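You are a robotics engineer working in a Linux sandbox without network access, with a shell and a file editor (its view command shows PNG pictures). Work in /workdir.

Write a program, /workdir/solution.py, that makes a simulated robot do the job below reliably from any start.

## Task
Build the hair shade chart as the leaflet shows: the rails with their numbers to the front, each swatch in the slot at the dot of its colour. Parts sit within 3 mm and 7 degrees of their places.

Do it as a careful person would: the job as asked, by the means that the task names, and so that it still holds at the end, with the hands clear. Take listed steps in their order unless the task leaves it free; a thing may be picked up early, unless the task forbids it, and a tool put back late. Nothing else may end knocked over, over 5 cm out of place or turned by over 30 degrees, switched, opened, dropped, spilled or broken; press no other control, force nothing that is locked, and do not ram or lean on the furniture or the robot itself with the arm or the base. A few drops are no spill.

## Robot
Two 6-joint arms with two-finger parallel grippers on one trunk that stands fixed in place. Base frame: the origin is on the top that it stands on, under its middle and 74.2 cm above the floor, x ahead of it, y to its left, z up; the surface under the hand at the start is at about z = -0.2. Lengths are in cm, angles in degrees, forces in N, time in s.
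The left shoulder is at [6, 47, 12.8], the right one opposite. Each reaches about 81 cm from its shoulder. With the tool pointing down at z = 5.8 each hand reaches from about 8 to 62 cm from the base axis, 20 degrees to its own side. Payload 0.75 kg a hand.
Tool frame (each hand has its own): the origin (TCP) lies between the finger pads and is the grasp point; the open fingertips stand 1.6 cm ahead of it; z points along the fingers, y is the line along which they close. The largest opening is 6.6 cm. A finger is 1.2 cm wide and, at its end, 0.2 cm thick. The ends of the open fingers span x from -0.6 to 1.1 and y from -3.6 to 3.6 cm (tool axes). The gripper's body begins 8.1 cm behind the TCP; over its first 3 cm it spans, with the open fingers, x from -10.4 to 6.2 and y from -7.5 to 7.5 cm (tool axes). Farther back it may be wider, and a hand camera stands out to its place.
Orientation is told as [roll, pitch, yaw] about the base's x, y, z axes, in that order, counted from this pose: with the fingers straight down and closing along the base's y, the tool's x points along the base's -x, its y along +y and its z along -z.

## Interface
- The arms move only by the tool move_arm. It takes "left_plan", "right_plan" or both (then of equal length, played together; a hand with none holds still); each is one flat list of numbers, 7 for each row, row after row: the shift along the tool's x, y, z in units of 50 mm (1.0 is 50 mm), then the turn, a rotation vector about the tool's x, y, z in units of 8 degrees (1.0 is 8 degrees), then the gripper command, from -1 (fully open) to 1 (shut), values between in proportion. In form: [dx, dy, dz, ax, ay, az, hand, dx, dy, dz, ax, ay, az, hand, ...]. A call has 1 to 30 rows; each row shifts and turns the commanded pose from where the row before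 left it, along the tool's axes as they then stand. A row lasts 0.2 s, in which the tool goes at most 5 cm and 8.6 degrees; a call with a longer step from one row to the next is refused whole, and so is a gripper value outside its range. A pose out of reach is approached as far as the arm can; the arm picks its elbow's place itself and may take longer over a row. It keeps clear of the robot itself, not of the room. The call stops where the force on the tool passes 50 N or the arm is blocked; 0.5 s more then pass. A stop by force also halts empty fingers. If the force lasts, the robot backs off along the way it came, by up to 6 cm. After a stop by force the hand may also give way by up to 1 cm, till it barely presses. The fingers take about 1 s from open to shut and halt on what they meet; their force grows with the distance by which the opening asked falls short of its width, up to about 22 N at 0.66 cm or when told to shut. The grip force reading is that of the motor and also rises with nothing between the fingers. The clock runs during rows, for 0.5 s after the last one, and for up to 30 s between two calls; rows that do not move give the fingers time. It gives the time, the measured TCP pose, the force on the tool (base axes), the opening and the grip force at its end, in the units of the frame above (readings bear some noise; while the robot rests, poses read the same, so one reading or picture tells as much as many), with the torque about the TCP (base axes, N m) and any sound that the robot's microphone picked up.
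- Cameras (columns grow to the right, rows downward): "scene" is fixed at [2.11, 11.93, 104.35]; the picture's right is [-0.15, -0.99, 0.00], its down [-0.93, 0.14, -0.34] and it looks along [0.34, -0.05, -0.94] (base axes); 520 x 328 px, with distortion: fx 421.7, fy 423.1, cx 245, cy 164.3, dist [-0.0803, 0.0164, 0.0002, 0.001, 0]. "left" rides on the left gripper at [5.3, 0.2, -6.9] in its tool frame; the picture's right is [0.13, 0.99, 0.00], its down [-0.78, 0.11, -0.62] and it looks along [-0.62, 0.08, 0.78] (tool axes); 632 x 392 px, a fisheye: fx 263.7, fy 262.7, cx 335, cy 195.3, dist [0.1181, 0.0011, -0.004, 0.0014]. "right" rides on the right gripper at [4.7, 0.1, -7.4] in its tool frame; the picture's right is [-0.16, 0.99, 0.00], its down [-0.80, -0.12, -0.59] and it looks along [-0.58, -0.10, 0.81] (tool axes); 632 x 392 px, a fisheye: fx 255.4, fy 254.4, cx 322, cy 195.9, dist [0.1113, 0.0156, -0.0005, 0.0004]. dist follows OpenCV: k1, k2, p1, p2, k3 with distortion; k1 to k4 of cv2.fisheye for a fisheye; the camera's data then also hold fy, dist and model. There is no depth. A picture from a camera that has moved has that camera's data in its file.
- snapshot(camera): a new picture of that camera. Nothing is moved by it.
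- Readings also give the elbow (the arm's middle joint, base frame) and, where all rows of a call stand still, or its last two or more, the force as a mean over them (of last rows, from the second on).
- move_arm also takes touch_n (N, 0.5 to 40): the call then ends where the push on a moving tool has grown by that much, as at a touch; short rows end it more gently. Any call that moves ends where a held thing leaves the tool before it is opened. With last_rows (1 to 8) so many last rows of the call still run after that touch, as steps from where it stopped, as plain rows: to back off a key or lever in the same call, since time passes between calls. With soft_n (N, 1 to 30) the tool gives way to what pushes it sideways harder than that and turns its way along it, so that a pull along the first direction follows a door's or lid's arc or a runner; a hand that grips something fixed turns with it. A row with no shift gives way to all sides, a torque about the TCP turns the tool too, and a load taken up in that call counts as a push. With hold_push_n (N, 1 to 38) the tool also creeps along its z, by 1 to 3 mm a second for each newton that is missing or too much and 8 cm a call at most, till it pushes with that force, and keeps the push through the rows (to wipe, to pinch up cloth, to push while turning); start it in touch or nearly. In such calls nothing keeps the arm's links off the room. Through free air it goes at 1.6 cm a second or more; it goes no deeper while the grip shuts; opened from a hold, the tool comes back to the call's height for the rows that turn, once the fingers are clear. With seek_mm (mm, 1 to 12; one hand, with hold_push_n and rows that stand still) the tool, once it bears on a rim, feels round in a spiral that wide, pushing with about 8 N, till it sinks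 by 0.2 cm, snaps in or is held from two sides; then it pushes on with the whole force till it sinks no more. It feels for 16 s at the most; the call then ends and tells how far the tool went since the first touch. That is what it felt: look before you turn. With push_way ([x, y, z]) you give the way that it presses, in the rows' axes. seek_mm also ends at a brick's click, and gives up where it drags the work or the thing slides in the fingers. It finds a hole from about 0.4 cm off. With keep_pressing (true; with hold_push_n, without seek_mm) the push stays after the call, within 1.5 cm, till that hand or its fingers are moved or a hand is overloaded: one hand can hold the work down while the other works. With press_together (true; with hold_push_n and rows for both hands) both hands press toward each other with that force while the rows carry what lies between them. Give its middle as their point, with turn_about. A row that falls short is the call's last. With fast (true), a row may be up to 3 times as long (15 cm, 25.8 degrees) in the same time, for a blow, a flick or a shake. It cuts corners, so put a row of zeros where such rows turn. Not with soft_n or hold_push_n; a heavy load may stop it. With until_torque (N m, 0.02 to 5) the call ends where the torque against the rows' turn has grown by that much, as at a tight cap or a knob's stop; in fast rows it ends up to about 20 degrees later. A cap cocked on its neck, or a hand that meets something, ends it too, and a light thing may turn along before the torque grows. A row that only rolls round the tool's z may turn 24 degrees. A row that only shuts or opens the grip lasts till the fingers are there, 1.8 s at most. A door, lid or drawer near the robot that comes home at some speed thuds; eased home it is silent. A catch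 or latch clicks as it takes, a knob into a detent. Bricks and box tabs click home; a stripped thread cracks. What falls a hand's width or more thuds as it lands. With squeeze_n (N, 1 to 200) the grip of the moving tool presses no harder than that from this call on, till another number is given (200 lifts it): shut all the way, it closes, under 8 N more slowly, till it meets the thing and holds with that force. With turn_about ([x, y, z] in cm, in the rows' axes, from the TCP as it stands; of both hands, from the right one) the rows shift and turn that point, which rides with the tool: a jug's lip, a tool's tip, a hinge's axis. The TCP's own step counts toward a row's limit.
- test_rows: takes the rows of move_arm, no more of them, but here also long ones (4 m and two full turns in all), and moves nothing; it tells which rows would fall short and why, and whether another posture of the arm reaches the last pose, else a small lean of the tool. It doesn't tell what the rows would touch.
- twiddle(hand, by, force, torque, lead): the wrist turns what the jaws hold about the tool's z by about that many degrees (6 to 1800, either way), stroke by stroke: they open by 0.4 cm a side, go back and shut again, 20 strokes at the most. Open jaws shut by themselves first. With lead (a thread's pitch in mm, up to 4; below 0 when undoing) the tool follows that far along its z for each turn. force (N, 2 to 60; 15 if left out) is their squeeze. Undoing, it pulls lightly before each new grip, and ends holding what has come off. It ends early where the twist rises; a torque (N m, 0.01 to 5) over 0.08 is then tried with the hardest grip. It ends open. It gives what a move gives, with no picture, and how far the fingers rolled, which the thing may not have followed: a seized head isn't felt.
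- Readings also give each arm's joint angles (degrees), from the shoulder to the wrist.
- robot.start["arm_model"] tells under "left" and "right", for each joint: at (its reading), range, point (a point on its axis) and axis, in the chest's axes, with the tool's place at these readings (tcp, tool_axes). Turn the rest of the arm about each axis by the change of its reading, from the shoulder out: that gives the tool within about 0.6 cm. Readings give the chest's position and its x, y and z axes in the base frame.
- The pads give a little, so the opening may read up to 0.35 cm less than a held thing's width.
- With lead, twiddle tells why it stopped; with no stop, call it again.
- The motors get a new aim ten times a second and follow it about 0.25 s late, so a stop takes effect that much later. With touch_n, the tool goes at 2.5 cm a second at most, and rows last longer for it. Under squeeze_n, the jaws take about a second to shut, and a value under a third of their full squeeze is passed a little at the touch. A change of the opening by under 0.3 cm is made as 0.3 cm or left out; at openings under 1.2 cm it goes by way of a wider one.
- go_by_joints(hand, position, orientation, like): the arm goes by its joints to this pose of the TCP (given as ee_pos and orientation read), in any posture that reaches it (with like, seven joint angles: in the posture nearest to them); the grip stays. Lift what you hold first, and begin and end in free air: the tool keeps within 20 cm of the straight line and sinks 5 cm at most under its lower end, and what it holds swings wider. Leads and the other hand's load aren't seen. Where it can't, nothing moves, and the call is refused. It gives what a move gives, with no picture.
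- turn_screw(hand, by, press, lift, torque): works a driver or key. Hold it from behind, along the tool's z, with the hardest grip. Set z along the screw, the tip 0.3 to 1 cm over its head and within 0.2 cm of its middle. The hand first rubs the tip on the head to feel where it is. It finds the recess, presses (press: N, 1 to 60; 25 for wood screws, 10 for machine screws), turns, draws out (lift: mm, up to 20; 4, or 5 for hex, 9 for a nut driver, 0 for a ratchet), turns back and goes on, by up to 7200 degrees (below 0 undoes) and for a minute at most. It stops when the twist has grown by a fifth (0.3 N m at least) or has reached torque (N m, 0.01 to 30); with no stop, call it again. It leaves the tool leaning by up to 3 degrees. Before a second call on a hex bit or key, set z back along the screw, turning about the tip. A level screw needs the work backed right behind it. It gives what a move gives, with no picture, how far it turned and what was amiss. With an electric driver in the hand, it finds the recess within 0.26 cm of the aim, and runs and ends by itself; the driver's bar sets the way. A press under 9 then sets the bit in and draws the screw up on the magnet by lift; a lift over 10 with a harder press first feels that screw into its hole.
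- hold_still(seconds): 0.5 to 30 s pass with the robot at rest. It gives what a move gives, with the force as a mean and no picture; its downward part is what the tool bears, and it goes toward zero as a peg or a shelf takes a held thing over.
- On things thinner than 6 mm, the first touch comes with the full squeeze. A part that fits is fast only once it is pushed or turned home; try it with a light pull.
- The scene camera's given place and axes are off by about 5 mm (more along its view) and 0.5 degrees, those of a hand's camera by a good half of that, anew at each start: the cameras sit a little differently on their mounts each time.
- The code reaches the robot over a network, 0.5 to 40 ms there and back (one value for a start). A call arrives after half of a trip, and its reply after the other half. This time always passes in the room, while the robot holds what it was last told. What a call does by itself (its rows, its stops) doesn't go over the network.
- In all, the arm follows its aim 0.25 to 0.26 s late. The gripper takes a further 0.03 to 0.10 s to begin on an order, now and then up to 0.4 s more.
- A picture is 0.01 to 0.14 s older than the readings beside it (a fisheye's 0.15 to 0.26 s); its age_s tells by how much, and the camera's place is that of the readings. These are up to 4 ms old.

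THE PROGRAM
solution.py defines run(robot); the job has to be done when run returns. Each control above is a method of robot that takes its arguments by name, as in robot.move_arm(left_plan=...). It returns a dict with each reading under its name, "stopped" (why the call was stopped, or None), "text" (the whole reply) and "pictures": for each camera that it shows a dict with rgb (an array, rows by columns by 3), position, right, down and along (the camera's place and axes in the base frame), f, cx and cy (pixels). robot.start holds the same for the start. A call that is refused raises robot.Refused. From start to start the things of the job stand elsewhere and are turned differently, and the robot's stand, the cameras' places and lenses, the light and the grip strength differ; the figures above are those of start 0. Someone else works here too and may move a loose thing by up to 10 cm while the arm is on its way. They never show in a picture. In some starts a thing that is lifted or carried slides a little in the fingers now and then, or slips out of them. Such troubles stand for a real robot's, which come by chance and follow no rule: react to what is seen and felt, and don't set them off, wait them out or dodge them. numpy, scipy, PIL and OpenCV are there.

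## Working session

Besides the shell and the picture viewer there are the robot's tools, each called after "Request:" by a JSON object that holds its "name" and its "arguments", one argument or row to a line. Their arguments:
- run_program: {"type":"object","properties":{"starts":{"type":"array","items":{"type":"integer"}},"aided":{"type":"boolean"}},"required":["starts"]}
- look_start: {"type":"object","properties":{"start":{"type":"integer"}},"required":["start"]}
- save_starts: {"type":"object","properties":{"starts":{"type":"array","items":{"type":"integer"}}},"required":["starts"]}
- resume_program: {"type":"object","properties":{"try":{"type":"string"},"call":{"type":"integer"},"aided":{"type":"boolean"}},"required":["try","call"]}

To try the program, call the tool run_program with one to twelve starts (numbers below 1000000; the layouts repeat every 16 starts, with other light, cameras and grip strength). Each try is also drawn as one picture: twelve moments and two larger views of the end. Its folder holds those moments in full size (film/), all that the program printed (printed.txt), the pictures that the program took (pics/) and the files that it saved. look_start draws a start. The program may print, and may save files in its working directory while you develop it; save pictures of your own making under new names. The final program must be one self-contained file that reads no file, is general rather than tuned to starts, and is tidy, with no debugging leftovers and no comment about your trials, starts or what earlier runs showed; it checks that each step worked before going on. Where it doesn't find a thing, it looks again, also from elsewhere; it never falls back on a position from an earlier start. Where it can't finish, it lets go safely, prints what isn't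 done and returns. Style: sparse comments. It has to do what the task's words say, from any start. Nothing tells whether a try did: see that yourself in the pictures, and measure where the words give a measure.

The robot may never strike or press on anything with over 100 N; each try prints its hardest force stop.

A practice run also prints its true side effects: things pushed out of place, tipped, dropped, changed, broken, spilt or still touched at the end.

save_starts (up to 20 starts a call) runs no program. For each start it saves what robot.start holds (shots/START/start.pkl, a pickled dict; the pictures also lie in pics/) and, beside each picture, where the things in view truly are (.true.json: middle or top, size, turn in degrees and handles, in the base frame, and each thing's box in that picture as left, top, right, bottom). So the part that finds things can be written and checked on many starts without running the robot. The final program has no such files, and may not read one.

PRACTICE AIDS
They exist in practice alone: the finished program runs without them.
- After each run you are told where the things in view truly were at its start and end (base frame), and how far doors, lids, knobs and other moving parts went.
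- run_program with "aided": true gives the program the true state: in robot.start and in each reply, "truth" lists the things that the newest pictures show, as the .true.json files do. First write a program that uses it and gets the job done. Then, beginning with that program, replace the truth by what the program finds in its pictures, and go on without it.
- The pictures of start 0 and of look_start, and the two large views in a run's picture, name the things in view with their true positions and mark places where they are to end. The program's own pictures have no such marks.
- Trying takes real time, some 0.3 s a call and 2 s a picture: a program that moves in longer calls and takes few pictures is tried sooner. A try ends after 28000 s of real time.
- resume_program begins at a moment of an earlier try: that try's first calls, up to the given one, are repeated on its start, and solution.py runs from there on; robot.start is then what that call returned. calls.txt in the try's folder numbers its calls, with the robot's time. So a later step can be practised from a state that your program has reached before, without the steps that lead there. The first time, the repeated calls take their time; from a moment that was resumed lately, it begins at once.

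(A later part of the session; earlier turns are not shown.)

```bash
        moves[::tries] = 0
        trials = poses.repeat(tries, 0)
        turned = Rotation.from_rotvec(moves[:, 3:]).as_matrix() @ trials[:, :3, :3]
        trials[:, :3, 3] += moves[:, :3] + (trials[:, :3, :3] - turned) @ middle
        trials[:, :3, :3] = turned
        merit = likeness(shape, trials, views, sigma[0] * size).reshape(n, tries)
        poses = trials[np.arange(n) * tries + merit.argmax(1)]
    return poses[np.argsort(-merit.max(1))]


def fit(shape, T, views, screens, sigma):
    """Refines a pose in pictures whose cameras are known; also tells which part of its edges was found."""
    first, edges = T, [e for view in views for e in visible_edges(view, [(shape, T)], screens) if e]
    for reach in (4, 3, 2, 2):
        here = shift(T[:3, 3])
        A, moved = adjoint(here), to_twist(inv(here) @ T @ inv(first) @ here)
        for e in edges:
            e.project(T).measure(reach)
        H = sum((A.T @ e.information @ A for e in edges), np.diag(sigma ** -2.0))
        T = here @ from_twist(np.linalg.solve(H, sum(A.T @ e.pull for e in edges) - moved / sigma ** 2)) @ inv(here) @ T
    return T, sum(e.found for e in edges) / (sum(e.expected for e in edges) + 8)


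def depth_in(shape, points):
    """How deep each point lies in the shape; below zero, about how far outside."""
    return -np.min([(points @ planes[:, :3].T + planes[:, 3]).max(-1) for planes in shape.solids], 0)


def overlap(a, A, b, B):
    inner = np.vstack([0.7 * frame + 0.3 * frame.mean(0) for frame in a.frames])
    return depth_in(b, apply(inv(B) @ A, inner)).max() > 0


def scan(shape, poses, views, screens, step, yaw_step, count):
    """Poses of the shape that the pictures bear out, with their match, the best first and none overlapping."""
    poses = distinct(poses, likeness(shape, poses, views, 0.6 * step, 0.35), 1.5 * step, 12 + 8 * count)
    poses = improve(shape, poses, views, spread(0.5 * step, 0, 0, 0.5 * yaw_step))[:6 + 2 * count]
    found = []
    for T, match in sorted((fit(shape, T, views, screens, spread(0.3, 0.03, 0.3, 10)) for T in poses), key=lambda f: -f[1]):
        if not any(overlap(shape, T, shape, other) for other, _ in found):
            found.append((T, match))
    return found


def survey(world):
    left, right = world.arms
    right.jump((24, -30, 26), (0, 0, 0))
    for x, y in ((27, 7), (22, 14), (24, 1), (32, 12)):
        left.jump((x, y, 25), (0, 0, 0))
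        if find_stand(world, left):
            break
    else:
        raise Setback('the stand was not found')
    views = {}
    for arm, stops in ((left, [(-6, 12, 22, -30), (-2, 14, 21, -80), (0, 31, 21, -90), (-8, 32, 20, -40), (-12, 29, 19), (-3, 24, 21, 10)]),
                       (right, [(-8, -18, 23, 20), (-2, -16, 19, 80), (0, -32, 20, 85), (-9, -36, 18, 30), (-12, -28, 18), (-4, -23, 19, -15), (2, -30, 19)])):
        views[arm] = []
        for stop in stops:
            arm.go(viewpoint(*stop))
            views[arm].append(world.look(arm))
        arm.sight_fingers(views[arm])
    return views


E
sed -i 's/self.camera, self.screens, self._chamfer = None, \[\], None/self.camera = self.beside_fingers = self._chamfer = None\n        self.screens = []/' src/30_vision.py
python3 - <<'E'
s=open('/workdir/src/40_world.py').read()
s=s.replace('''            view.screens = [(a.fingers(), a.hand()) for a in self.arms]
            view.screens += [(a.body(), a.hand()) for a in self.arms if a is not arm]
''','''            view.screens = [(arm.fingers(), arm.hand()), (other.fingers(), other.hand()), (other.body(), other.hand())]
''').replace('''        state, prior = self.state, self.state.x.copy()

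        def sight''','''        state, prior, other = self.state, self.state.x.copy(), self.other(arm)

        def sight''').replace('''    def known(self):''','''    def other(self, arm):
        return self.left if arm is self.right else self.right

    def known(self):''')
open('/workdir/src/40_world.py','w').write(s)
E
cat > dev/debug.py <<'E'

# ---- development only
import pickle, traceback, os
np.set_printoptions(precision=2,suppress=True,linewidth=200,floatmode='fixed',sign=' ')
TAPE=[]; LOGF=[None]; NLOOK=[0]; OUT=['.']; CLOCK=[0,0]
def log(*a):
    if LOGF[0] is None: LOGF[0]=open(OUT[0]+'/log.txt','w')
    print('[%d]'%CLOCK[1],*[('%.2f'%v if isinstance(v,(float,np.floating)) else v) for v in a],file=LOGF[0],flush=True)
class Rec:
    def __init__(s,r): s.r=r; s.start=r.start; s.Refused=r.Refused; TAPE.append(('start',{},s.pack(r.start)))
    def pack(s,r):
        d=dict(r); d['pictures']={k:{**v,'rgb':cv2.imencode('.png',v['rgb'])[1]} for k,v in (r.get('pictures') or {}).items()}; return d
    def __getattr__(s,n):
        def f(**k):
            CLOCK[1]+=1
            r=getattr(s.r,n)(**k); TAPE.append((n,k,s.pack(r))); CLOCK[0]=r.get('time_s',CLOCK[0])
            extra=[l for l in r['text'].split('\n') if not l.startswith(('time_s','left_','right_','chest','left joints allow','right joints allow'))]
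            if n!='snapshot' and (r['stopped'] or extra): log('REPLY',n,r['stopped'],' | '.join(extra)[:400])
            return r
        return f
def draw(view, edges, sc=1.5, text=''):
    im=cv2.resize(np.clip(view.rgb,0,255).astype(np.uint8)[::-1,::-1,::-1],None,fx=sc,fy=sc,interpolation=cv2.INTER_CUBIC)
    for e in edges:
        ok=getattr(e,'ok',np.ones(len(e.uv)))
        for u,n,o in zip((view.size-1-e.uv+.5)*sc-.5,e.normal,ok):
            t=n[::-1]*[1,-1]*1.5
            cv2.line(im,tuple(np.rint((u-t)*16).astype(int)),tuple(np.rint((u+t)*16).astype(int)),(0,255,0) if o>.3 else (0,0,255),1,cv2.LINE_AA,4)
    cv2.putText(im,text,(5,20),0,.6,(0,255,255),2)
    return im
_look=World.look
def _dlook(s,arm):
    t=time.process_time(); v=_look(s,arm); n=CLOCK[1]
    cv2.imwrite(OUT[0]+'/v%04d.jpg'%n,draw(v,v.edges.values(),1.5,'%d %s'%(n,arm.name)),[1,88])
    log('look',arm.name,'stand %.2f'%s.stand.match,*['%s %.2f/%d'%(t.name.split()[0],t.match,t.seen) for t in s.known() if t is not s.stand and (t.holder or (t.seen>12 and t.match<.5))])
    return v
World.look=_dlook
def wrap(main):
    def run(robot):
        t=time.time()
        try: main(Rec(robot))
        except Exception: log(traceback.format_exc()); print(traceback.format_exc()[-600:])
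        finally: pickle.dump(TAPE,open('tape.pkl','wb')); log('real %.0f cpu %.0f'%(time.time()-t,time.process_time()))
    return run
E
cat > dev/lib.py <<'E'
import glob, pickle, json, sys
for _f in sorted(glob.glob('/workdir/src/*.py'))+['/workdir/dev/debug.py']:
    exec(compile(open(_f).read(), _f, 'exec'))
OUT[0]='/workdir/tmp/out'; os.makedirs(OUT[0],exist_ok=True); LOGF[0]=sys.stdout
time.sleep=lambda s:None
def unpack(r):
    d=dict(r); d['pictures']={k:{**v,'rgb':cv2.imdecode(v['rgb'],1)} for k,v in r['pictures'].items()}; return d
class Replay:
    class Refused(Exception): pass
    def __init__(s,run): s.tape=pickle.load(open(f'/workdir/runs/{run}/tape.pkl','rb')); s.start=unpack(s.tape[0][2]); s.i=0; s.last=s.start
    def __getattr__(s,n):
        def f(**k):
            while s.i+1<len(s.tape) and s.tape[s.i+1][0]!='snapshot': s.i+=1; s.last=s.tape[s.i][2]
            if n!='snapshot': return s.last
            s.i+=1; CLOCK[1]=s.i; return unpack(s.tape[s.i][2])
        return f
def sheet(ims,nc=2,name='/workdir/tmp/v.png'):
    ims=list(ims)
    while len(ims)%nc: ims.append(ims[0]*0)
    cv2.imwrite(name,np.vstack([np.hstack(ims[i:i+nc]) for i in range(0,len(ims),nc)]))
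E
cat > dev/mk.sh <<'E'
#!/bin/bash
cd /workdir; cat src/*.py dev/debug.py "$@" > solution.py; python3 -c "exec(open('solution.py').read())"
E
cat > dev/v.py <<'E'
import sys,cv2,numpy as np
d=sys.argv[1]; d=d if '/' in d else 'runs/'+d; mode=sys.argv[2]; nc=int(sys.argv[3])
ims=[cv2.imread('/workdir/%s/v%04d.jpg'%(d,int(i))) for i in sys.argv[4:]]
if mode=='c':
    for im in ims: im[150:175,270:400]=im[:25,:130]
    ims=[im[150:,270:690] for im in ims]
else: ims=[cv2.resize(im,None,fx=float(mode),fy=float(mode),interpolation=cv2.INTER_AREA) for im in ims]
while len(ims)%nc: ims.append(ims[0]*0)
cv2.imwrite('/workdir/tmp/v.png',np.vstack([np.hstack(ims[i:i+nc]) for i in range(0,len(ims),nc)]))
E
chmod +x dev/mk.sh; cat > dev/x1.py <<'E'
def main(robot):
    w=World(robot); survey(w)
run=wrap(main)
E
time dev/mk.sh dev/x1.py; cat > tmp/c1.py <<'E'
exec(open('/workdir/dev/lib.py').read())
class F:
    def __init__(s,st): s.start=pickle.load(open(f'shots/{st}/start.pkl','rb'))
    def snapshot(s,camera): return s.start
for st in range(16):
    w=World(F(st)); t=time.time(); ok=find_stand(w,w.left); print(st,ok,inv(w.origin)[:2,3],'%.1f'%(time.time()-t),w.robot.start['left_ee_pos'],end=' '); CLOCK[1]=st; w.look(w.left)
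E
python3 tmp/c1.py
```

```text
0 True [ 36.00  10.80] 0.9 [32.4, 14.01, 23.33] [0] look left stand 0.84
1 True [ 33.60   6.00] 0.9 [34.59, 6.56, 22.62] [1] look left stand 0.80
2 True [ 37.60   4.40] 0.9 [34.25, 8.35, 22.65] [2] look left stand 0.77
3 True [31.20 -2.80] 0.9 [34.81, 5.44, 22.61] [3] look left stand 0.79
4 True [34.40 -2.00] 0.9 [35.01, 4.36, 22.89] [4] look left stand 0.79
5 True [ 33.60   1.20] 0.9 [28.76, 0.86, 22.95] [5] look left stand 0.85
6 True [ 35.20   4.40] 0.9 [34.78, 5.68, 22.9] [6] look left stand 0.81
7 True [32.00 -5.20] 0.9 [28.59, 2.69, 22.7] [7] look left stand 0.82
8 False [47.20 -4.40] 0.8 [39.48, 46.84, 22.35] [8] look left stand 0.44
9 False [ 36.00   0.40] 0.8 [39.6, 46.8, 28.83] [9] look left stand 0.32
10 True [ 32.80   2.80] 0.9 [28.76, 1.03, 22.6] [10] look left stand 0.85
11 True [33.60 -1.20] 0.9 [28.73, 0.93, 23.45] [11] look left stand 0.85
12 True [33.60 -4.40] 0.9 [28.74, 1.12, 22.88] [12] look left stand 0.78
13 True [ 36.80   2.00] 0.9 [34.47, 7.28, 22.52] [13] look left stand 0.81
14 True [ 39.20   5.20] 0.8 [33.76, 10.36, 26.06] [14] look left stand 0.80
15 True [32.00 -2.00] 0.9 [28.79, 1.85, 25.43] [15] look left stand 0.78
real	0m0.587s
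user	0m0.423s
sys	0m0.060s
```

```bash
cd /workdir && ls -la . src dev && wc -l src/* dev/* && cat src/10_geometry.py src/20_shapes.py
```

```text
.:
total 88
drwxr-xr-x 10 agent agent  4096 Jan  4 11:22 .
drwxr-xr-x 22 root  root   4096 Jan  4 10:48 ..
drwxr-xr-x  2 agent agent  4096 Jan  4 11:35 dev
drwxr-xr-x  4 agent agent  4096 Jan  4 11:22 old
drwxr-xr-x  2 agent agent  4096 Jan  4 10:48 pics
drwxr-xr-x 11 agent agent  4096 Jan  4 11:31 runs
drwxr-xr-x 18 agent agent  4096 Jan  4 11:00 shots
-rw-r--r--  1 agent agent 45520 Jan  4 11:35 solution.py
drwxr-xr-x  2 agent agent  4096 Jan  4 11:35 src
drwxr-xr-x  3 agent agent  4096 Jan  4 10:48 start0
drwxr-xr-x  3 agent agent  4096 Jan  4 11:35 tmp

dev:
total 28
drwxr-xr-x  2 agent agent 4096 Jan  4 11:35 .
drwxr-xr-x 10 agent agent 4096 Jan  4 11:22 ..
-rw-r--r--  1 agent agent 2397 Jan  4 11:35 debug.py
-rw-r--r--  1 agent agent 1046 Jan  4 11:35 lib.py
-rwxr-xr-x  1 agent agent  117 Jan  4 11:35 mk.sh
-rw-r--r--  1 agent agent  539 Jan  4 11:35 v.py
-rw-r--r--  1 agent agent   62 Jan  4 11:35 x1.py

src:
total 60
drwxr-xr-x  2 agent agent 4096 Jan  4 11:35 .
drwxr-xr-x 10 agent agent 4096 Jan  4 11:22 ..
-rw-r--r--  1 agent agent 2094 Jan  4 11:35 10_geometry.py
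-rw-r--r--  1 agent agent 8045 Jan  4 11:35 20_shapes.py
-rw-r--r--  1 agent agent 9052 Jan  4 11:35 30_vision.py
-rw-r--r--  1 agent agent 6413 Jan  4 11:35 40_world.py
-rw-r--r--  1 agent agent 9843 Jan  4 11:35 50_arm.py
-rw-r--r--  1 agent agent 7614 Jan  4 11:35 60_find.py
   93 src/10_geometry.py
  167 src/20_shapes.py
  179 src/30_vision.py
  153 src/40_world.py
  186 src/50_arm.py
  151 src/60_find.py
   43 dev/debug.py
   20 dev/lib.py
    2 dev/mk.sh
    9 dev/v.py
    3 dev/x1.py
 1006 total
"""Builds the hair shade chart: the header sign, the three rails, then the swatches from the back row to the front.

The arms' readings are too coarse for the fits, so the hand cameras match edge models of all the parts, and one
Kalman filter keeps the parts' poses together with the errors of the arms. Lengths are in cm.
"""
import time
from itertools import combinations, product

import cv2
import numpy as np
from scipy.ndimage import gaussian_filter1d
from scipy.optimize import linear_sum_assignment
from scipy.spatial import ConvexHull
from scipy.spatial.transform import Rotation

DEG = np.pi / 180
EX, EY, EZ = np.eye(3)
RANDOM = np.random.default_rng(0)


class Setback(Exception):
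    """A step did not work."""


# ---------------------------------------------------------------- poses

def pose(R=None, p=(0, 0, 0)):
    T = np.eye(4)
    T[:3, 3] = p
    if R is not None:
        T[:3, :3] = R
    return T


def shift(p):
    return pose(None, p)


def turn(axis, degrees):
    return pose(cv2.Rodrigues(axis * degrees * DEG)[0])


def about_y(a):
    return np.array([[np.cos(a), 0, np.sin(a)], [0, 1, 0], [-np.sin(a), 0, np.cos(a)]])


def about_z(a):
    return np.array([[np.cos(a), -np.sin(a), 0], [np.sin(a), np.cos(a), 0], [0, 0, 1]])


def inv(T):
    return pose(T[:3, :3].T, -T[:3, :3].T @ T[:3, 3])


def apply(T, P):
    return np.asarray(P, float) @ T[:3, :3].T + T[:3, 3]


def scaled(T, factor):
    return pose(T[:3, :3], T[:3, 3] * factor)


def from_twist(x):
    return pose(cv2.Rodrigues(x[3:])[0], x[:3])


def to_twist(T):
    return np.r_[T[:3, 3], Rotation.from_matrix(T[:3, :3]).as_rotvec()]


def adjoint(T):
    R, A = T[:3, :3], np.zeros((6, 6))
    A[:3, :3] = A[3:, 3:] = R
    A[:3, 3:] = np.cross(T[:3, 3], R.T).T
    return A


def unit(v):
    return v / (np.linalg.norm(v, axis=-1, keepdims=True) + 1e-12)


def yaw_of(T):
    return np.arctan2(-T[0, 1], T[1, 1]) / DEG


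def tilt_of(T):
    return np.arccos(np.clip(T[2, 2], -1, 1)) / DEG


def spread(xy, z, tilt, yaw):
    return np.array([xy, xy, z, tilt * DEG, tilt * DEG, yaw * DEG])


# ---------------------------------------------------------------- the kit at its nominal size, and the hand
# Chart frame: origin on the mat under the stand's middle dot, x to the back, y to the left.

STEP_PITCH, STEP_TOPS = 5.01, (1.34, 3.36, 5.38)
GROOVE = np.array([8.63, 0, 6.93])
PEG_Y, PEG_HEIGHT = 11.53, 1.21
RAIL_HALF, RAIL_HEIGHT = 1.88, 1.7
SLOTS = np.array([[0.41, 4.414 * j, RAIL_HEIGHT] for j in (2, 1, 0, -1, -2)])
SLOT_HALF, DOT_X = 0.63, -1.09
SIGN_HALF, SIGN_HEIGHT = 0.25, 10.7
FOOT_HALF, FOOT_HEIGHT = np.array([0.59, 0.88]), 3.0
TUFT = np.array([[3.0, 0.77], [4.0, 1.06], [5.1, 1.25], [6.1, 1.28], [7.0, 1.05]])
TIP = np.array([0.37, 0, 1.57])
DOWN = np.diag([-1.0, 1, -1, 1])


class Shape:
    """Edge samples and convex solids of a thing. An edge's side is 1 if the face is the brighter, -1 if the darker."""

    def __init__(self):
        self.rows, self.solids, self.frames = np.zeros((0, 18)), [], []

    def edge(self, P, tangent, inward, face, side, slack, beyond=(0, 0, 0)):
        columns = [P, tangent, inward, face, beyond, (side, slack, len(self.rows))]
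        self.rows = np.vstack([self.rows, np.hstack([np.broadcast_to(c, (len(P), 3)) for c in columns])])

    def line(self, a, b, inward, face, side, slack, beyond=(0, 0, 0)):
        a, b = np.array(a, float), np.array(b, float)
        n = int(np.ceil(3 + np.linalg.norm(b - a) / 0.7))
        self.edge(np.linspace(a, b, n + 2)[1:-1], (b - a) / n, inward, face, side, slack, beyond)

    def oval(self, centre, rx, ry, side, slack, n=12):
        a = (np.arange(n) + 0.5) * 2 * np.pi / n
        out = np.c_[rx * np.cos(a), ry * np.sin(a), 0 * a]
        tangent = np.c_[-rx * np.sin(a), ry * np.cos(a), 0 * a] * 2 * np.pi / n
        self.edge(centre + out, tangent, -unit(out), EZ, side, slack)

    def opening(self, centre, hx, hy, slack):
        for out, along in ((hx * EX, hy * EY), (-hx * EX, hy * EY), (hy * EY, hx * EX), (-hy * EY, hx * EX)):
            self.line(centre + out - along, centre + out + along, -unit(out), EZ, -1, slack)

    def solid(self, corners, pitch=0.5):
        """Keeps a convex solid as its planes and as points along its edges."""
        corners = np.array(corners, float)
        planes = ConvexHull(corners).equations
        planes = planes[np.unique(planes.round(4), axis=0, return_index=True)[1]]
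        on = np.abs(corners @ planes[:, :3].T + planes[:, 3]) < 1e-6
        self.solids.append(planes)
        self.frames.append(np.vstack([corners] + [
            np.linspace(corners[i], corners[j], int(np.linalg.norm(corners[i] - corners[j]) / pitch) + 2)[1:-1]
            for i, j in combinations(range(len(corners)), 2) if (on[i] & on[j]).sum() > 1]))

    def block(self, lo, hi):
        self.solid(list(product(*zip(lo, hi))))

    def outline(self, lo, hi, slack, top=0, walls=0, creases=False):
        """The outline of a box; with creases, the whole rim of its top counts too."""
        mid, half = np.add(lo, hi) / 2, np.subtract(hi, lo) / 2
        faces = [s * e for e in (EX, EY, EZ) for s in (1, -1)]
        for face, other in product(faces, faces):
            side = top if face[2] > 0 else walls
            if face @ other == 0 and side is not None:
                at, along = mid + half * (face + other), half * np.cross(face, other)
                self.line(at - along, at + along, -other, face, side, slack,
                          (0, 0, 0) if creases and face[2] > 0 else other)

    def box(self, lo, hi, *style):
        self.block(lo, hi)
        self.outline(lo, hi, *style)


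def stand_shape():
    """The stand, with the racks, the sign's holder and the mat that belong to it."""
    s, half = Shape(), 12.895
    xs, zs = (-7.455, -2.477, 2.534, 7.545, 9.66), (*STEP_TOPS, GROOVE[2])
    for i, z in enumerate(zs):
        s.block((xs[i], -half, 0), (xs[i + 1], half, z))
        for y in (half, -half):
            out = np.sign(y) * EY
            s.line((xs[i], y, z), (xs[i + 1], y, z), -out, EZ, -1, 0.04, out)
            s.line((xs[i], y, z), (xs[i], y, zs[i - 1] if i else 0), -out, -EX, -1, 0.04, out)
            s.line((xs[i], y, 0), (xs[i + 1], y, 0), EZ, out, -1, 0.06, -EZ)
    for i, z in enumerate(STEP_TOPS):
        x = (i - 1) * STEP_PITCH
        s.oval(np.array([x, 0, z]), 0.79, 0.79, 1, 0.01, 16)
        for y in (PEG_Y, -PEG_Y):
            s.oval(np.array([x, y, z + PEG_HEIGHT]), 0.345, 0.345, 1, 0.03, 8)
            s.block((x - 0.3, y - 0.3, z), (x + 0.3, y + 0.3, z + PEG_HEIGHT))
    s.line((xs[0], -half, 0), (xs[0], half, 0), EZ, -EX, -1, 0.06, -EZ)
    s.line((xs[0], -half, zs[0]), (xs[0], half, zs[0]), EX, EZ, -1, 0.04, -EX)
    s.line((xs[4], -half, zs[3]), (xs[4], half, zs[3]), -EX, EZ, -1, 0.04, EX)
    s.opening(GROOVE, 0.3, 10.07, 0.02)
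    for x in (-8.2, 0.31, 8.83):
        s.box((x - 1.395, -40.47, 0), (x + 1.395, -16.89, 0.96), 0.05, -1, -1)
    s.box((10.85, 18.08, 0), (13.82, 40.06, 2.23), 0.06, -1, -1)
    s.outline((-14.1, -42.9, -0.3), (15.66, 42.9, 0), 0.15, 0, None, True)
    return s


def rail_shape():
    s = Shape()
    s.box((-RAIL_HALF, -12.65, 0), (RAIL_HALF, 12.65, RAIL_HEIGHT), 0.02, 1, None, True)
    for slot in SLOTS:
        s.opening(slot, SLOT_HALF, 0.93, 0.01)
        s.oval(np.r_[DOT_X, slot[1:]], 0.566, 0.566, 0, 0.01)
    for y in (PEG_Y, -PEG_Y):
        s.oval(np.array([0, y, RAIL_HEIGHT]), 0.405, 0.405, -1, 0.01)
    return s


def sign_shape():
    s = Shape()
    s.box((-SIGN_HALF, -10, 0), (SIGN_HALF, 10, SIGN_HEIGHT), 0.02, 1, 0, True)
    s.line((-SIGN_HALF, -10, 7.47), (-SIGN_HALF, 10, 7.47), EZ, -EX, -1, 0.02)
    return s


def tuft_surface(a, z):
    """Points and normals on the tuft, by angle and height."""
    r, slope = np.interp(z, *TUFT.T), np.interp(z + 0.2, *TUFT.T) / 0.4 - np.interp(z - 0.2, *TUFT.T) / 0.4
    return (np.stack(np.broadcast_arrays(0.52 * r * np.cos(a), r * np.sin(a), z), -1),
            unit(np.stack(np.broadcast_arrays(np.cos(a) / 0.52, np.sin(a), -slope), -1)))


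def swatch_shape():
    s, heights, facet = Shape(), np.linspace(3.4, 6.8, 7), np.pi / 12
    s.box((*-FOOT_HALF, 0), (*FOOT_HALF, FOOT_HEIGHT), 0.015)
    s.oval(7.04 * EZ, 0.337, 0.663, 1, 0.03)
    for a, way in product(np.arange(24) * facet, (0.5, -0.5)):
        P, out = tuft_surface(a, heights)
        s.edge(P, 4 * (tuft_surface(a, heights + 0.1)[0] - P), -out, tuft_surface(a + way * facet, heights)[1], 0, 0.06,
               tuft_surface(a - way * facet, heights)[1])
    s.solid(np.vstack([tuft_surface(np.arange(8) * np.pi / 4, z)[0] for z in (3.2, 5.5, 6.95)]), 1.3)
    return s


def finger_shape(gap, scale):
    """Both fingers in the tool frame, with the outline of their ends."""
    s = Shape()
    for sign in (1, -1):
        def at(points):
            return (np.array(points) + [0, gap / 2, 0]) * [1, sign, 1] * scale
        near, far, far_root, outer, outer_root = at([(0.88, -0.02, 1.57), (-0.13, -0.02, 1.57), (-1.38, 0.33, -1.92),
                                                     (0.88, 0.1, 1.57), (1.37, 1.36, -1.08)])
        s.line(near, far, sign * EY, EX - EZ, -1, 0.01)
        s.line(far, far_root, sign * EY, EX - EZ, -1, 0.01)
        s.line(outer, outer_root, -EX, EX - EZ, -1, 0.03)
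        sections = [list(product(*spans)) for spans in (
            ((-0.15, 0.9), (-0.02, 0.2), [1.6]), ((-2.0, 2.3), (0.42, 2.5), [-3.5]),
            ((-2.4, 3.2), (0.55, 2.7), [-5.2]), ((-2.0, 2.6), (0.6, 2.7), [-8.1]))]
        for lower, upper in zip(sections, sections[1:]):
            s.solid(at(lower + upper))
    return s


def body_shape(camera, scale):
    """The rest of the hand: slide, camera, bracket and wrist."""
    s = Shape()
    for lo, hi in (((-2.0, -7.5, -11.2), (2.6, 7.5, -8.1)), (camera + (-2.5, -1.2, -2.5), camera + (1.4, 1.2, 0.2)),
                   ((-10.6, -2.4, -14.5), (-2.0, 2.4, -10.2)), ((-4, -4, -24), (4, 4, -11.2))):
        s.block(np.multiply(lo, scale), np.multiply(hi, scale))
    return s


STAND, RAIL, SIGN, SWATCH = stand_shape(), rail_shape(), sign_shape(), swatch_shape()
```

```bash
cd /workdir && cat src/30_vision.py src/40_world.py
```

```text
# ---------------------------------------------------------------- pictures

BINS, EDGE_BIAS = 16, 0.2


class View:
    """One picture of a hand camera."""

    def __init__(self, picture):
        self.rgb = np.asarray(picture['rgb'], np.float32)
        self.focal = np.array([picture['f'], picture.get('fy', picture['f'])])
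        self.centre = np.array([picture['cx'], picture['cy']])
        self.dist = np.asarray(picture['dist'], float)
        axes = np.array([picture['right'], picture['down'], picture['along']]).T
        self.read = pose(Rotation.from_matrix(axes).as_matrix(), picture['position'])
        self.size = np.array(self.rgb.shape[1::-1])
        self.free = cv2.circle(np.zeros(self.rgb.shape[:2], np.uint8), tuple(map(int, self.centre)),
                               int(0.49 * self.size[0]) - 4, 1, -1)
        self.free[:4] = self.free[-4:] = self.free[:, :4] = self.free[:, -4:] = 0
        self.camera = self.beside_fingers = self._chamfer = None
        self.screens = []

    def project(self, P):
        r = np.hypot(P[..., 0], P[..., 1]) + 1e-9
        t = np.arctan2(r, P[..., 2])
        t2, k = t * t, self.dist
        bent = t * (1 + t2 * (k[0] + t2 * (k[1] + t2 * (k[2] + t2 * k[3]))))
        return P[..., :2] * (bent / r)[..., None] * self.focal + self.centre

    def pixel(self, uv):
        at = np.clip(np.rint(uv).astype(int), 0, self.size - 1)
        return at[..., 1], at[..., 0]

    def contains(self, uv):
        return self.free[self.pixel(uv)] > 0

    def pick(self, image, uv):
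        flat = uv.reshape(len(uv), -1, 2).astype(np.float32)
        out = cv2.remap(image, flat[..., 0], flat[..., 1], cv2.INTER_LINEAR, borderMode=cv2.BORDER_REPLICATE)
        return out.reshape(*uv.shape[:-1], 3)

    def chamfer(self, uv, normal, side):
        """Distance in pixels to the nearest edge of the picture that runs the same way."""
        if self._chamfer is None:
            smooth = cv2.GaussianBlur(np.sqrt(self.rgb + 8) * 22, (0, 0), 0.9)
            gx, gy = cv2.Sobel(smooth, cv2.CV_32F, 1, 0), cv2.Sobel(smooth, cv2.CV_32F, 0, 1)
            best = (gx * gx + gy * gy).argmax(2)[..., None]
            gx, gy = (np.take_along_axis(g, best, 2)[..., 0] for g in (gx, gy))
            edges = cv2.Canny(gx.astype(np.int16), gy.astype(np.int16), 22, 40, L2gradient=True) > 0
            angle = np.arctan2(gy, gx)
            maps = np.array([cv2.distanceTransform(
                (~(edges & (np.cos(angle - k * 2 * np.pi / BINS) > 0.92))).astype(np.uint8), cv2.DIST_L2, 3)
                for k in range(BINS)])
            maps = np.rint(np.minimum(maps, 85) * 3).astype(np.uint8)
            self._chamfer = np.concatenate([maps, np.minimum(maps, np.roll(maps, BINS // 2, 0))])
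        angle = np.arctan2(normal[..., 1], normal[..., 0]) + np.pi * (side < 0)
        k = np.rint(angle * BINS / (2 * np.pi)).astype(int) % BINS + BINS * (side == 0)
        return self._chamfer[(k, *self.pixel(uv))] / 3

    def edge_offsets(self, uv, normal, side, reach):
        """How far along each normal the edge lies (pixels), and how distinct it is (0 to 1)."""
        steps = np.arange(-np.ceil(reach) - 3, np.ceil(reach) + 3.1, 0.5)
        along = normal[:, ::-1] * [1, -1]
        grid = (uv[:, None, None] + steps[:, None, None] * normal[:, None, None]
                + np.array([-1.3, 0, 1.3])[:, None] * along[:, None, None])
        slope = 2 * gaussian_filter1d(self.pick(self.rgb, grid).mean(2), 1.4, axis=1, order=1)
        strength = np.sqrt((slope ** 2).mean(2))
        strength *= side[:, None] * slope.mean(2) > -0.3 * strength
        a, b, c = strength[:, :-2], strength[:, 1:-1], strength[:, 2:]
        steps = steps[1:-1]
        merit = np.sqrt(b) * np.exp(-0.7 * (steps / reach) ** 2) * ((b >= a) & (b > c) & (np.abs(steps) <= reach))
        k = merit.argmax(1)
        a, b, c, merit = (v[np.arange(len(k)), k] for v in (a, b, c, merit))
        offset = steps[k] + 0.25 * np.clip((a - c) / np.minimum(a - 2 * b + c, -1e-6), -1, 1)
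        return offset, np.clip((b - 2) / 6, 0, 1) * (merit > 0)


def hidden(points, eye, planes):
    """Which points a convex solid hides from the eye."""
    start = points @ planes[:, :3].T + planes[:, 3] + 0.02
    end = planes[:, :3] @ eye + planes[:, 3] + 0.02
    with np.errstate(divide='ignore', invalid='ignore'):
        t = start / (start - end)
    enter = np.where(start > 0, np.where(end > 0, 2, t), 0).max(1)
    leave = np.where((start <= 0) & (end > 0), t, 1).min(1)
    return enter < leave


def unhidden(points, eye, screens):
    ok = np.ones(len(points), bool)
    for shape, T in screens:
        local, lens = apply(inv(T), points), apply(inv(T), eye)
        for planes in shape.solids:
            ok &= ~hidden(local, lens, planes)
    return ok


def facing(rows, eyes):
    """Which edge samples show from each eye: marks on a face that is turned to it, and outlines."""
    P, face, beyond = rows[:, 0:3], rows[:, 9:12], rows[:, 12:15]
    least = 0.1 * np.linalg.norm(eyes, axis=-1, keepdims=True) * ~beyond.any(1)
    return (eyes @ face.T - (P * face).sum(1) > least) & (eyes @ beyond.T <= (P * beyond).sum(1))


class Edges:
    """The edge samples of a thing that a picture should show."""

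    def __init__(self, view, rows):
        self.view, self.P, self.tangent, self.inward = view, rows[:, 0:3], rows[:, 3:6], rows[:, 6:9]
        self.side, self.slack, self.group = rows[:, 15], rows[:, 16], rows[:, 17].astype(int)

    def project(self, placed):
        view = self.view
        T = inv(view.camera) @ placed
        P = apply(T, self.P)
        self.uv = view.project(P)
        D = np.stack([(view.project(P + 1e-4 * e) - self.uv) * 1e4 for e in np.eye(3)], 2)
        tangent = np.einsum('nij,nj->ni', D, self.tangent @ T[:3, :3].T)
        self.normal = across(tangent, np.einsum('nij,nj->ni', D, self.inward @ T[:3, :3].T))
        self.share = np.minimum(np.linalg.norm(tangent, axis=1) / 4, 1)
        self.zoom = view.focal[0] / np.linalg.norm(P, axis=1)
        D = D @ view.camera[:3, :3].T
        self.flow = np.concatenate([D, np.cross(apply(placed, self.P)[:, None], D)], 2)
        return self

    def measure(self, reach):
        """Finds the edges nearby and sums up what they tell of a twist of the thing."""
        offset, distinct = self.view.edge_offsets(self.uv, self.normal, self.side, reach)
        offset += EDGE_BIAS * self.side
        self.ok = distinct * np.clip(1 - (offset / (1.2 * reach)) ** 2, 0, 1) ** 2
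        weight = self.ok * self.share
        self.found, self.expected = weight.sum(), self.share.sum()
        weight /= 0.4 ** 2 + np.bincount(self.group, weight)[self.group] * ((self.slack * self.zoom) ** 2 + 0.1 ** 2)
        J = np.einsum('ni,nij->nj', self.normal, self.flow)
        self.information, self.pull = J.T @ (J * weight[:, None]), J.T @ (weight * offset)
        return self


def across(tangent, inward):
    normal = unit(tangent[:, ::-1] * [1, -1])
    return normal * np.sign((normal * inward).sum(1))[:, None]


def visible_edges(view, placed, screens):
    """For each shape and pose, its edges in the picture, or None."""
    eye, kept = view.camera[:3, 3], []
    for shape, T in placed:
        rows = shape.rows[facing(shape.rows, apply(inv(T), eye))]
        kept.append(rows[view.contains(view.project(apply(inv(view.camera) @ T, rows[:, :3])))])
    ok = unhidden(np.vstack([apply(T, rows[:, :3]) for (_, T), rows in zip(placed, kept)]), eye,
                  placed + screens + view.screens)
    return [Edges(view, rows[k]).project(T) if k.sum() > 3 else None
            for (_, T), rows, k in zip(placed, kept, np.split(ok, np.cumsum([len(rows) for rows in kept])))]


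def lock_on(edges, covariance):
    """The likely twist that lays these edges best on those of their picture."""
    uv, normal, side, flow, share = (np.concatenate([getattr(e, name) for e in edges])
                                     for name in ('uv', 'normal', 'side', 'flow', 'share'))
    k = RANDOM.permutation(len(uv))[:300]
    values, vectors = np.linalg.eigh(covariance)
    modes = vectors * np.sqrt(np.maximum(values, 1e-12))
    _, sizes, order = np.linalg.svd((flow[k] @ modes).reshape(-1, 6) / np.sqrt(len(k)), full_matrices=False)
    modes = modes @ order.T
    flow, best, pixels = (flow[k] @ modes).reshape(-1, 6), np.zeros((1, 6)), sizes[0]
    while pixels > 1:
        z = np.vstack([best, RANDOM.choice(best, 1200) + RANDOM.normal(size=(1200, 6)) * np.minimum(1, pixels / sizes)])
        d = edges[0].view.chamfer(uv[k] + (z @ flow.T).reshape(len(z), -1, 2), normal[k], side[k])
        merit = (1 / (1 + (d / max(2, 0.4 * pixels)) ** 2)) @ share[k] / share[k].sum() - 0.003 * (z ** 2).sum(1)
        best, pixels = z[np.argsort(-merit)[:12]], 0.6 * pixels
    return modes @ best[0]


def colours_at(view, points, screens):
    uv = view.project(apply(inv(view.camera), points))
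    ok = view.contains(uv) & unhidden(points, view.camera[:3, 3], screens + view.screens)
    return view.rgb[view.pixel(uv[ok])]


# ---------------------------------------------------------------- what is known of the things

class Filter:
    """Mean and covariance of everything that is estimated."""

    def __init__(self):
        self.x, self.P = np.zeros(0), np.zeros((0, 0))

    def add(self, sigma):
        n, m = len(self.x), len(sigma)
        self.x, self.P = np.pad(self.x, (0, m)), np.pad(self.P, (0, m))
        block = np.arange(n, n + m)
        self.renew(block, sigma)
        return block

    def renew(self, block, sigma, kept=0.0):
        self.x[block] *= kept
        self.P[block] *= kept
        self.P[:, block] *= kept
        self.P[block, block] += (1 - kept ** 2) * np.square(sigma)

    def jacobian(self, function, block):
        """How the pose that a function gives moves, as a twist in the chart frame, with the state."""
        A, back = np.zeros((6, len(self.x))), inv(function())
        for i in block:
            self.x[i] += 1e-6
            D = function() @ back
            self.x[i] -= 1e-6
            A[:, i] = np.r_[D[:3, 3], D[2, 1], D[0, 2], D[1, 0]] * 1e6
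        return A

    def explain(self, A, twist):
        self.x += self.P @ A.T @ np.linalg.solve(A @ self.P @ A.T + 1e-10 * np.eye(6), twist)

    def solve(self, prior, measured):
        """One Gauss-Newton step on pairs of edges and their Jacobians; returns the covariance after it."""
        H = sum((A.T @ e.information @ A for e, A in measured), 0 * self.P)
        P = np.linalg.solve(np.eye(len(self.x)) + self.P @ H, self.P)
        self.x = prior + P @ (sum(A.T @ e.pull for e, A in measured) + H @ (self.x - prior))
        return (P + P.T) / 2


class Thing:
    """A part. Its pose counts from the hand that holds it, if one does."""

    def __init__(self, state, name, shape):
        self.state, self.name, self.shape, self.block = state, name, shape, state.add(np.zeros(6))
        self.rest = self.holder = None
        self.done, self.match, self.seen = False, 0, 0

    def local(self):
        return self.rest @ from_twist(self.state.x[self.block])

    def pose(self):
        return self.holder.hand() @ self.local() if self.holder else self.local()

    def put(self, T, sigma, holder=None):
        self.rest, self.holder = inv(holder.hand()) @ T if holder else T, holder
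        self.state.renew(self.block, sigma)

    def loosen(self, sigma, frame):
        """Allows for a movement in a frame of the chart."""
        A = adjoint(inv(self.pose()) @ frame) * sigma
        self.state.P[np.ix_(self.block, self.block)] += A @ A.T

    def jacobian(self):
        return self.state.jacobian(self.pose, np.r_[self.block, self.holder.block] if self.holder else self.block)


class World:
    """The chart frame. It keeps the kit's nominal size, so the robot is scaled in it."""

    def __init__(self, robot):
        self.robot, self.state, self.origin = robot, Filter(), np.eye(4)
        self.block = self.state.add(np.r_[spread(1.5, 0.6, 0.05, 3), 0.025])
        self.arms = self.left, self.right = [Arm(self, name) for name in ('left', 'right')]
        self.stand, self.sign = Thing(self.state, 'stand', STAND), Thing(self.state, 'header sign', SIGN)
        self.stand.put(np.eye(4), np.zeros(6))
        self.rails = [Thing(self.state, name + ' rail', RAIL) for name in RAIL_COLOURS]
        self.swatches = [Thing(self.state, name + ' swatch', SWATCH) for name in SHADES]
        self.things = [self.stand, self.sign] + self.rails + self.swatches

    def scale(self):
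        return 1.035 + self.state.x[self.block[6]]

    def base(self):
        return from_twist(self.state.x[self.block[:6]]) @ scaled(self.origin, self.scale())

    def from_base(self, T):
        return self.base() @ scaled(T, self.scale())

    def to_base(self, T):
        return scaled(inv(self.base()) @ T, 1 / self.scale())

    def other(self, arm):
        return self.left if arm is self.right else self.right

    def known(self):
        return [thing for thing in self.things if thing.rest is not None]

    def placed(self, but=()):
        return [(thing.shape, thing.pose()) for thing in self.known() if thing not in but]

    def look(self, arm):
        view = arm.snapshot()
        self.fuse(view, arm)
        return view

    def fuse(self, view, arm):
        """Updates the state from a picture, and notes for each thing how well it matched."""
        state, prior, other = self.state, self.state.x.copy(), self.other(arm)

        def sight(things):
            view.camera = arm.camera()
            view.screens = [(arm.fingers(), arm.hand()), (other.fingers(), other.hand()), (other.body(), other.hand())]
            edges = visible_edges(view, [(t.shape, t.pose()) for t in things], self.placed(things))
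            return {thing: e for thing, e in zip(things, edges) if e}

        def relative(things):
            camera = state.jacobian(arm.camera, arm.block)
            return {thing: thing.jacobian() - camera for thing in things}

        def blur(e, A):
            return np.sqrt(np.einsum('nij,jk,nik->n', e.flow, A @ state.P @ A.T, e.flow).mean())

        for thing in self.things:
            thing.match = thing.seen = 0
        edges = sight(self.known())
        A = relative([self.stand])[self.stand]
        resting = [e for thing, e in edges.items() if not thing.holder]
        if resting and min(blur(e, A) for e in resting) > 1.5:
            state.explain(A, lock_on(resting, A @ state.P @ A.T))
            edges = sight(self.known())
        for thing in list(edges):
            A = state.jacobian(thing.pose, thing.block)
            for part in (1, 0.3):
                if thing in edges and part * blur(edges[thing], A) > 2:
                    state.explain(A, lock_on([edges.pop(thing)], part ** 2 * A @ state.P @ A.T))
                    edges.update(sight([thing]))
        for reach in (4, 3, 2.5, 2):
            if reach > 2.5:
                jacobians = relative(edges)
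            for thing, e in edges.items():
                e.project(thing.pose()).measure(reach)
                thing.match, thing.seen = e.found / e.expected, e.expected
            P = state.solve(prior, [(e, jacobians[thing]) for thing, e in edges.items() if thing.match > 0.35])
            view.camera = arm.camera()
        state.P, view.edges = P, edges
        for thing in self.known():
            thing.rest = thing.local()
            state.x[thing.block] = 0
```

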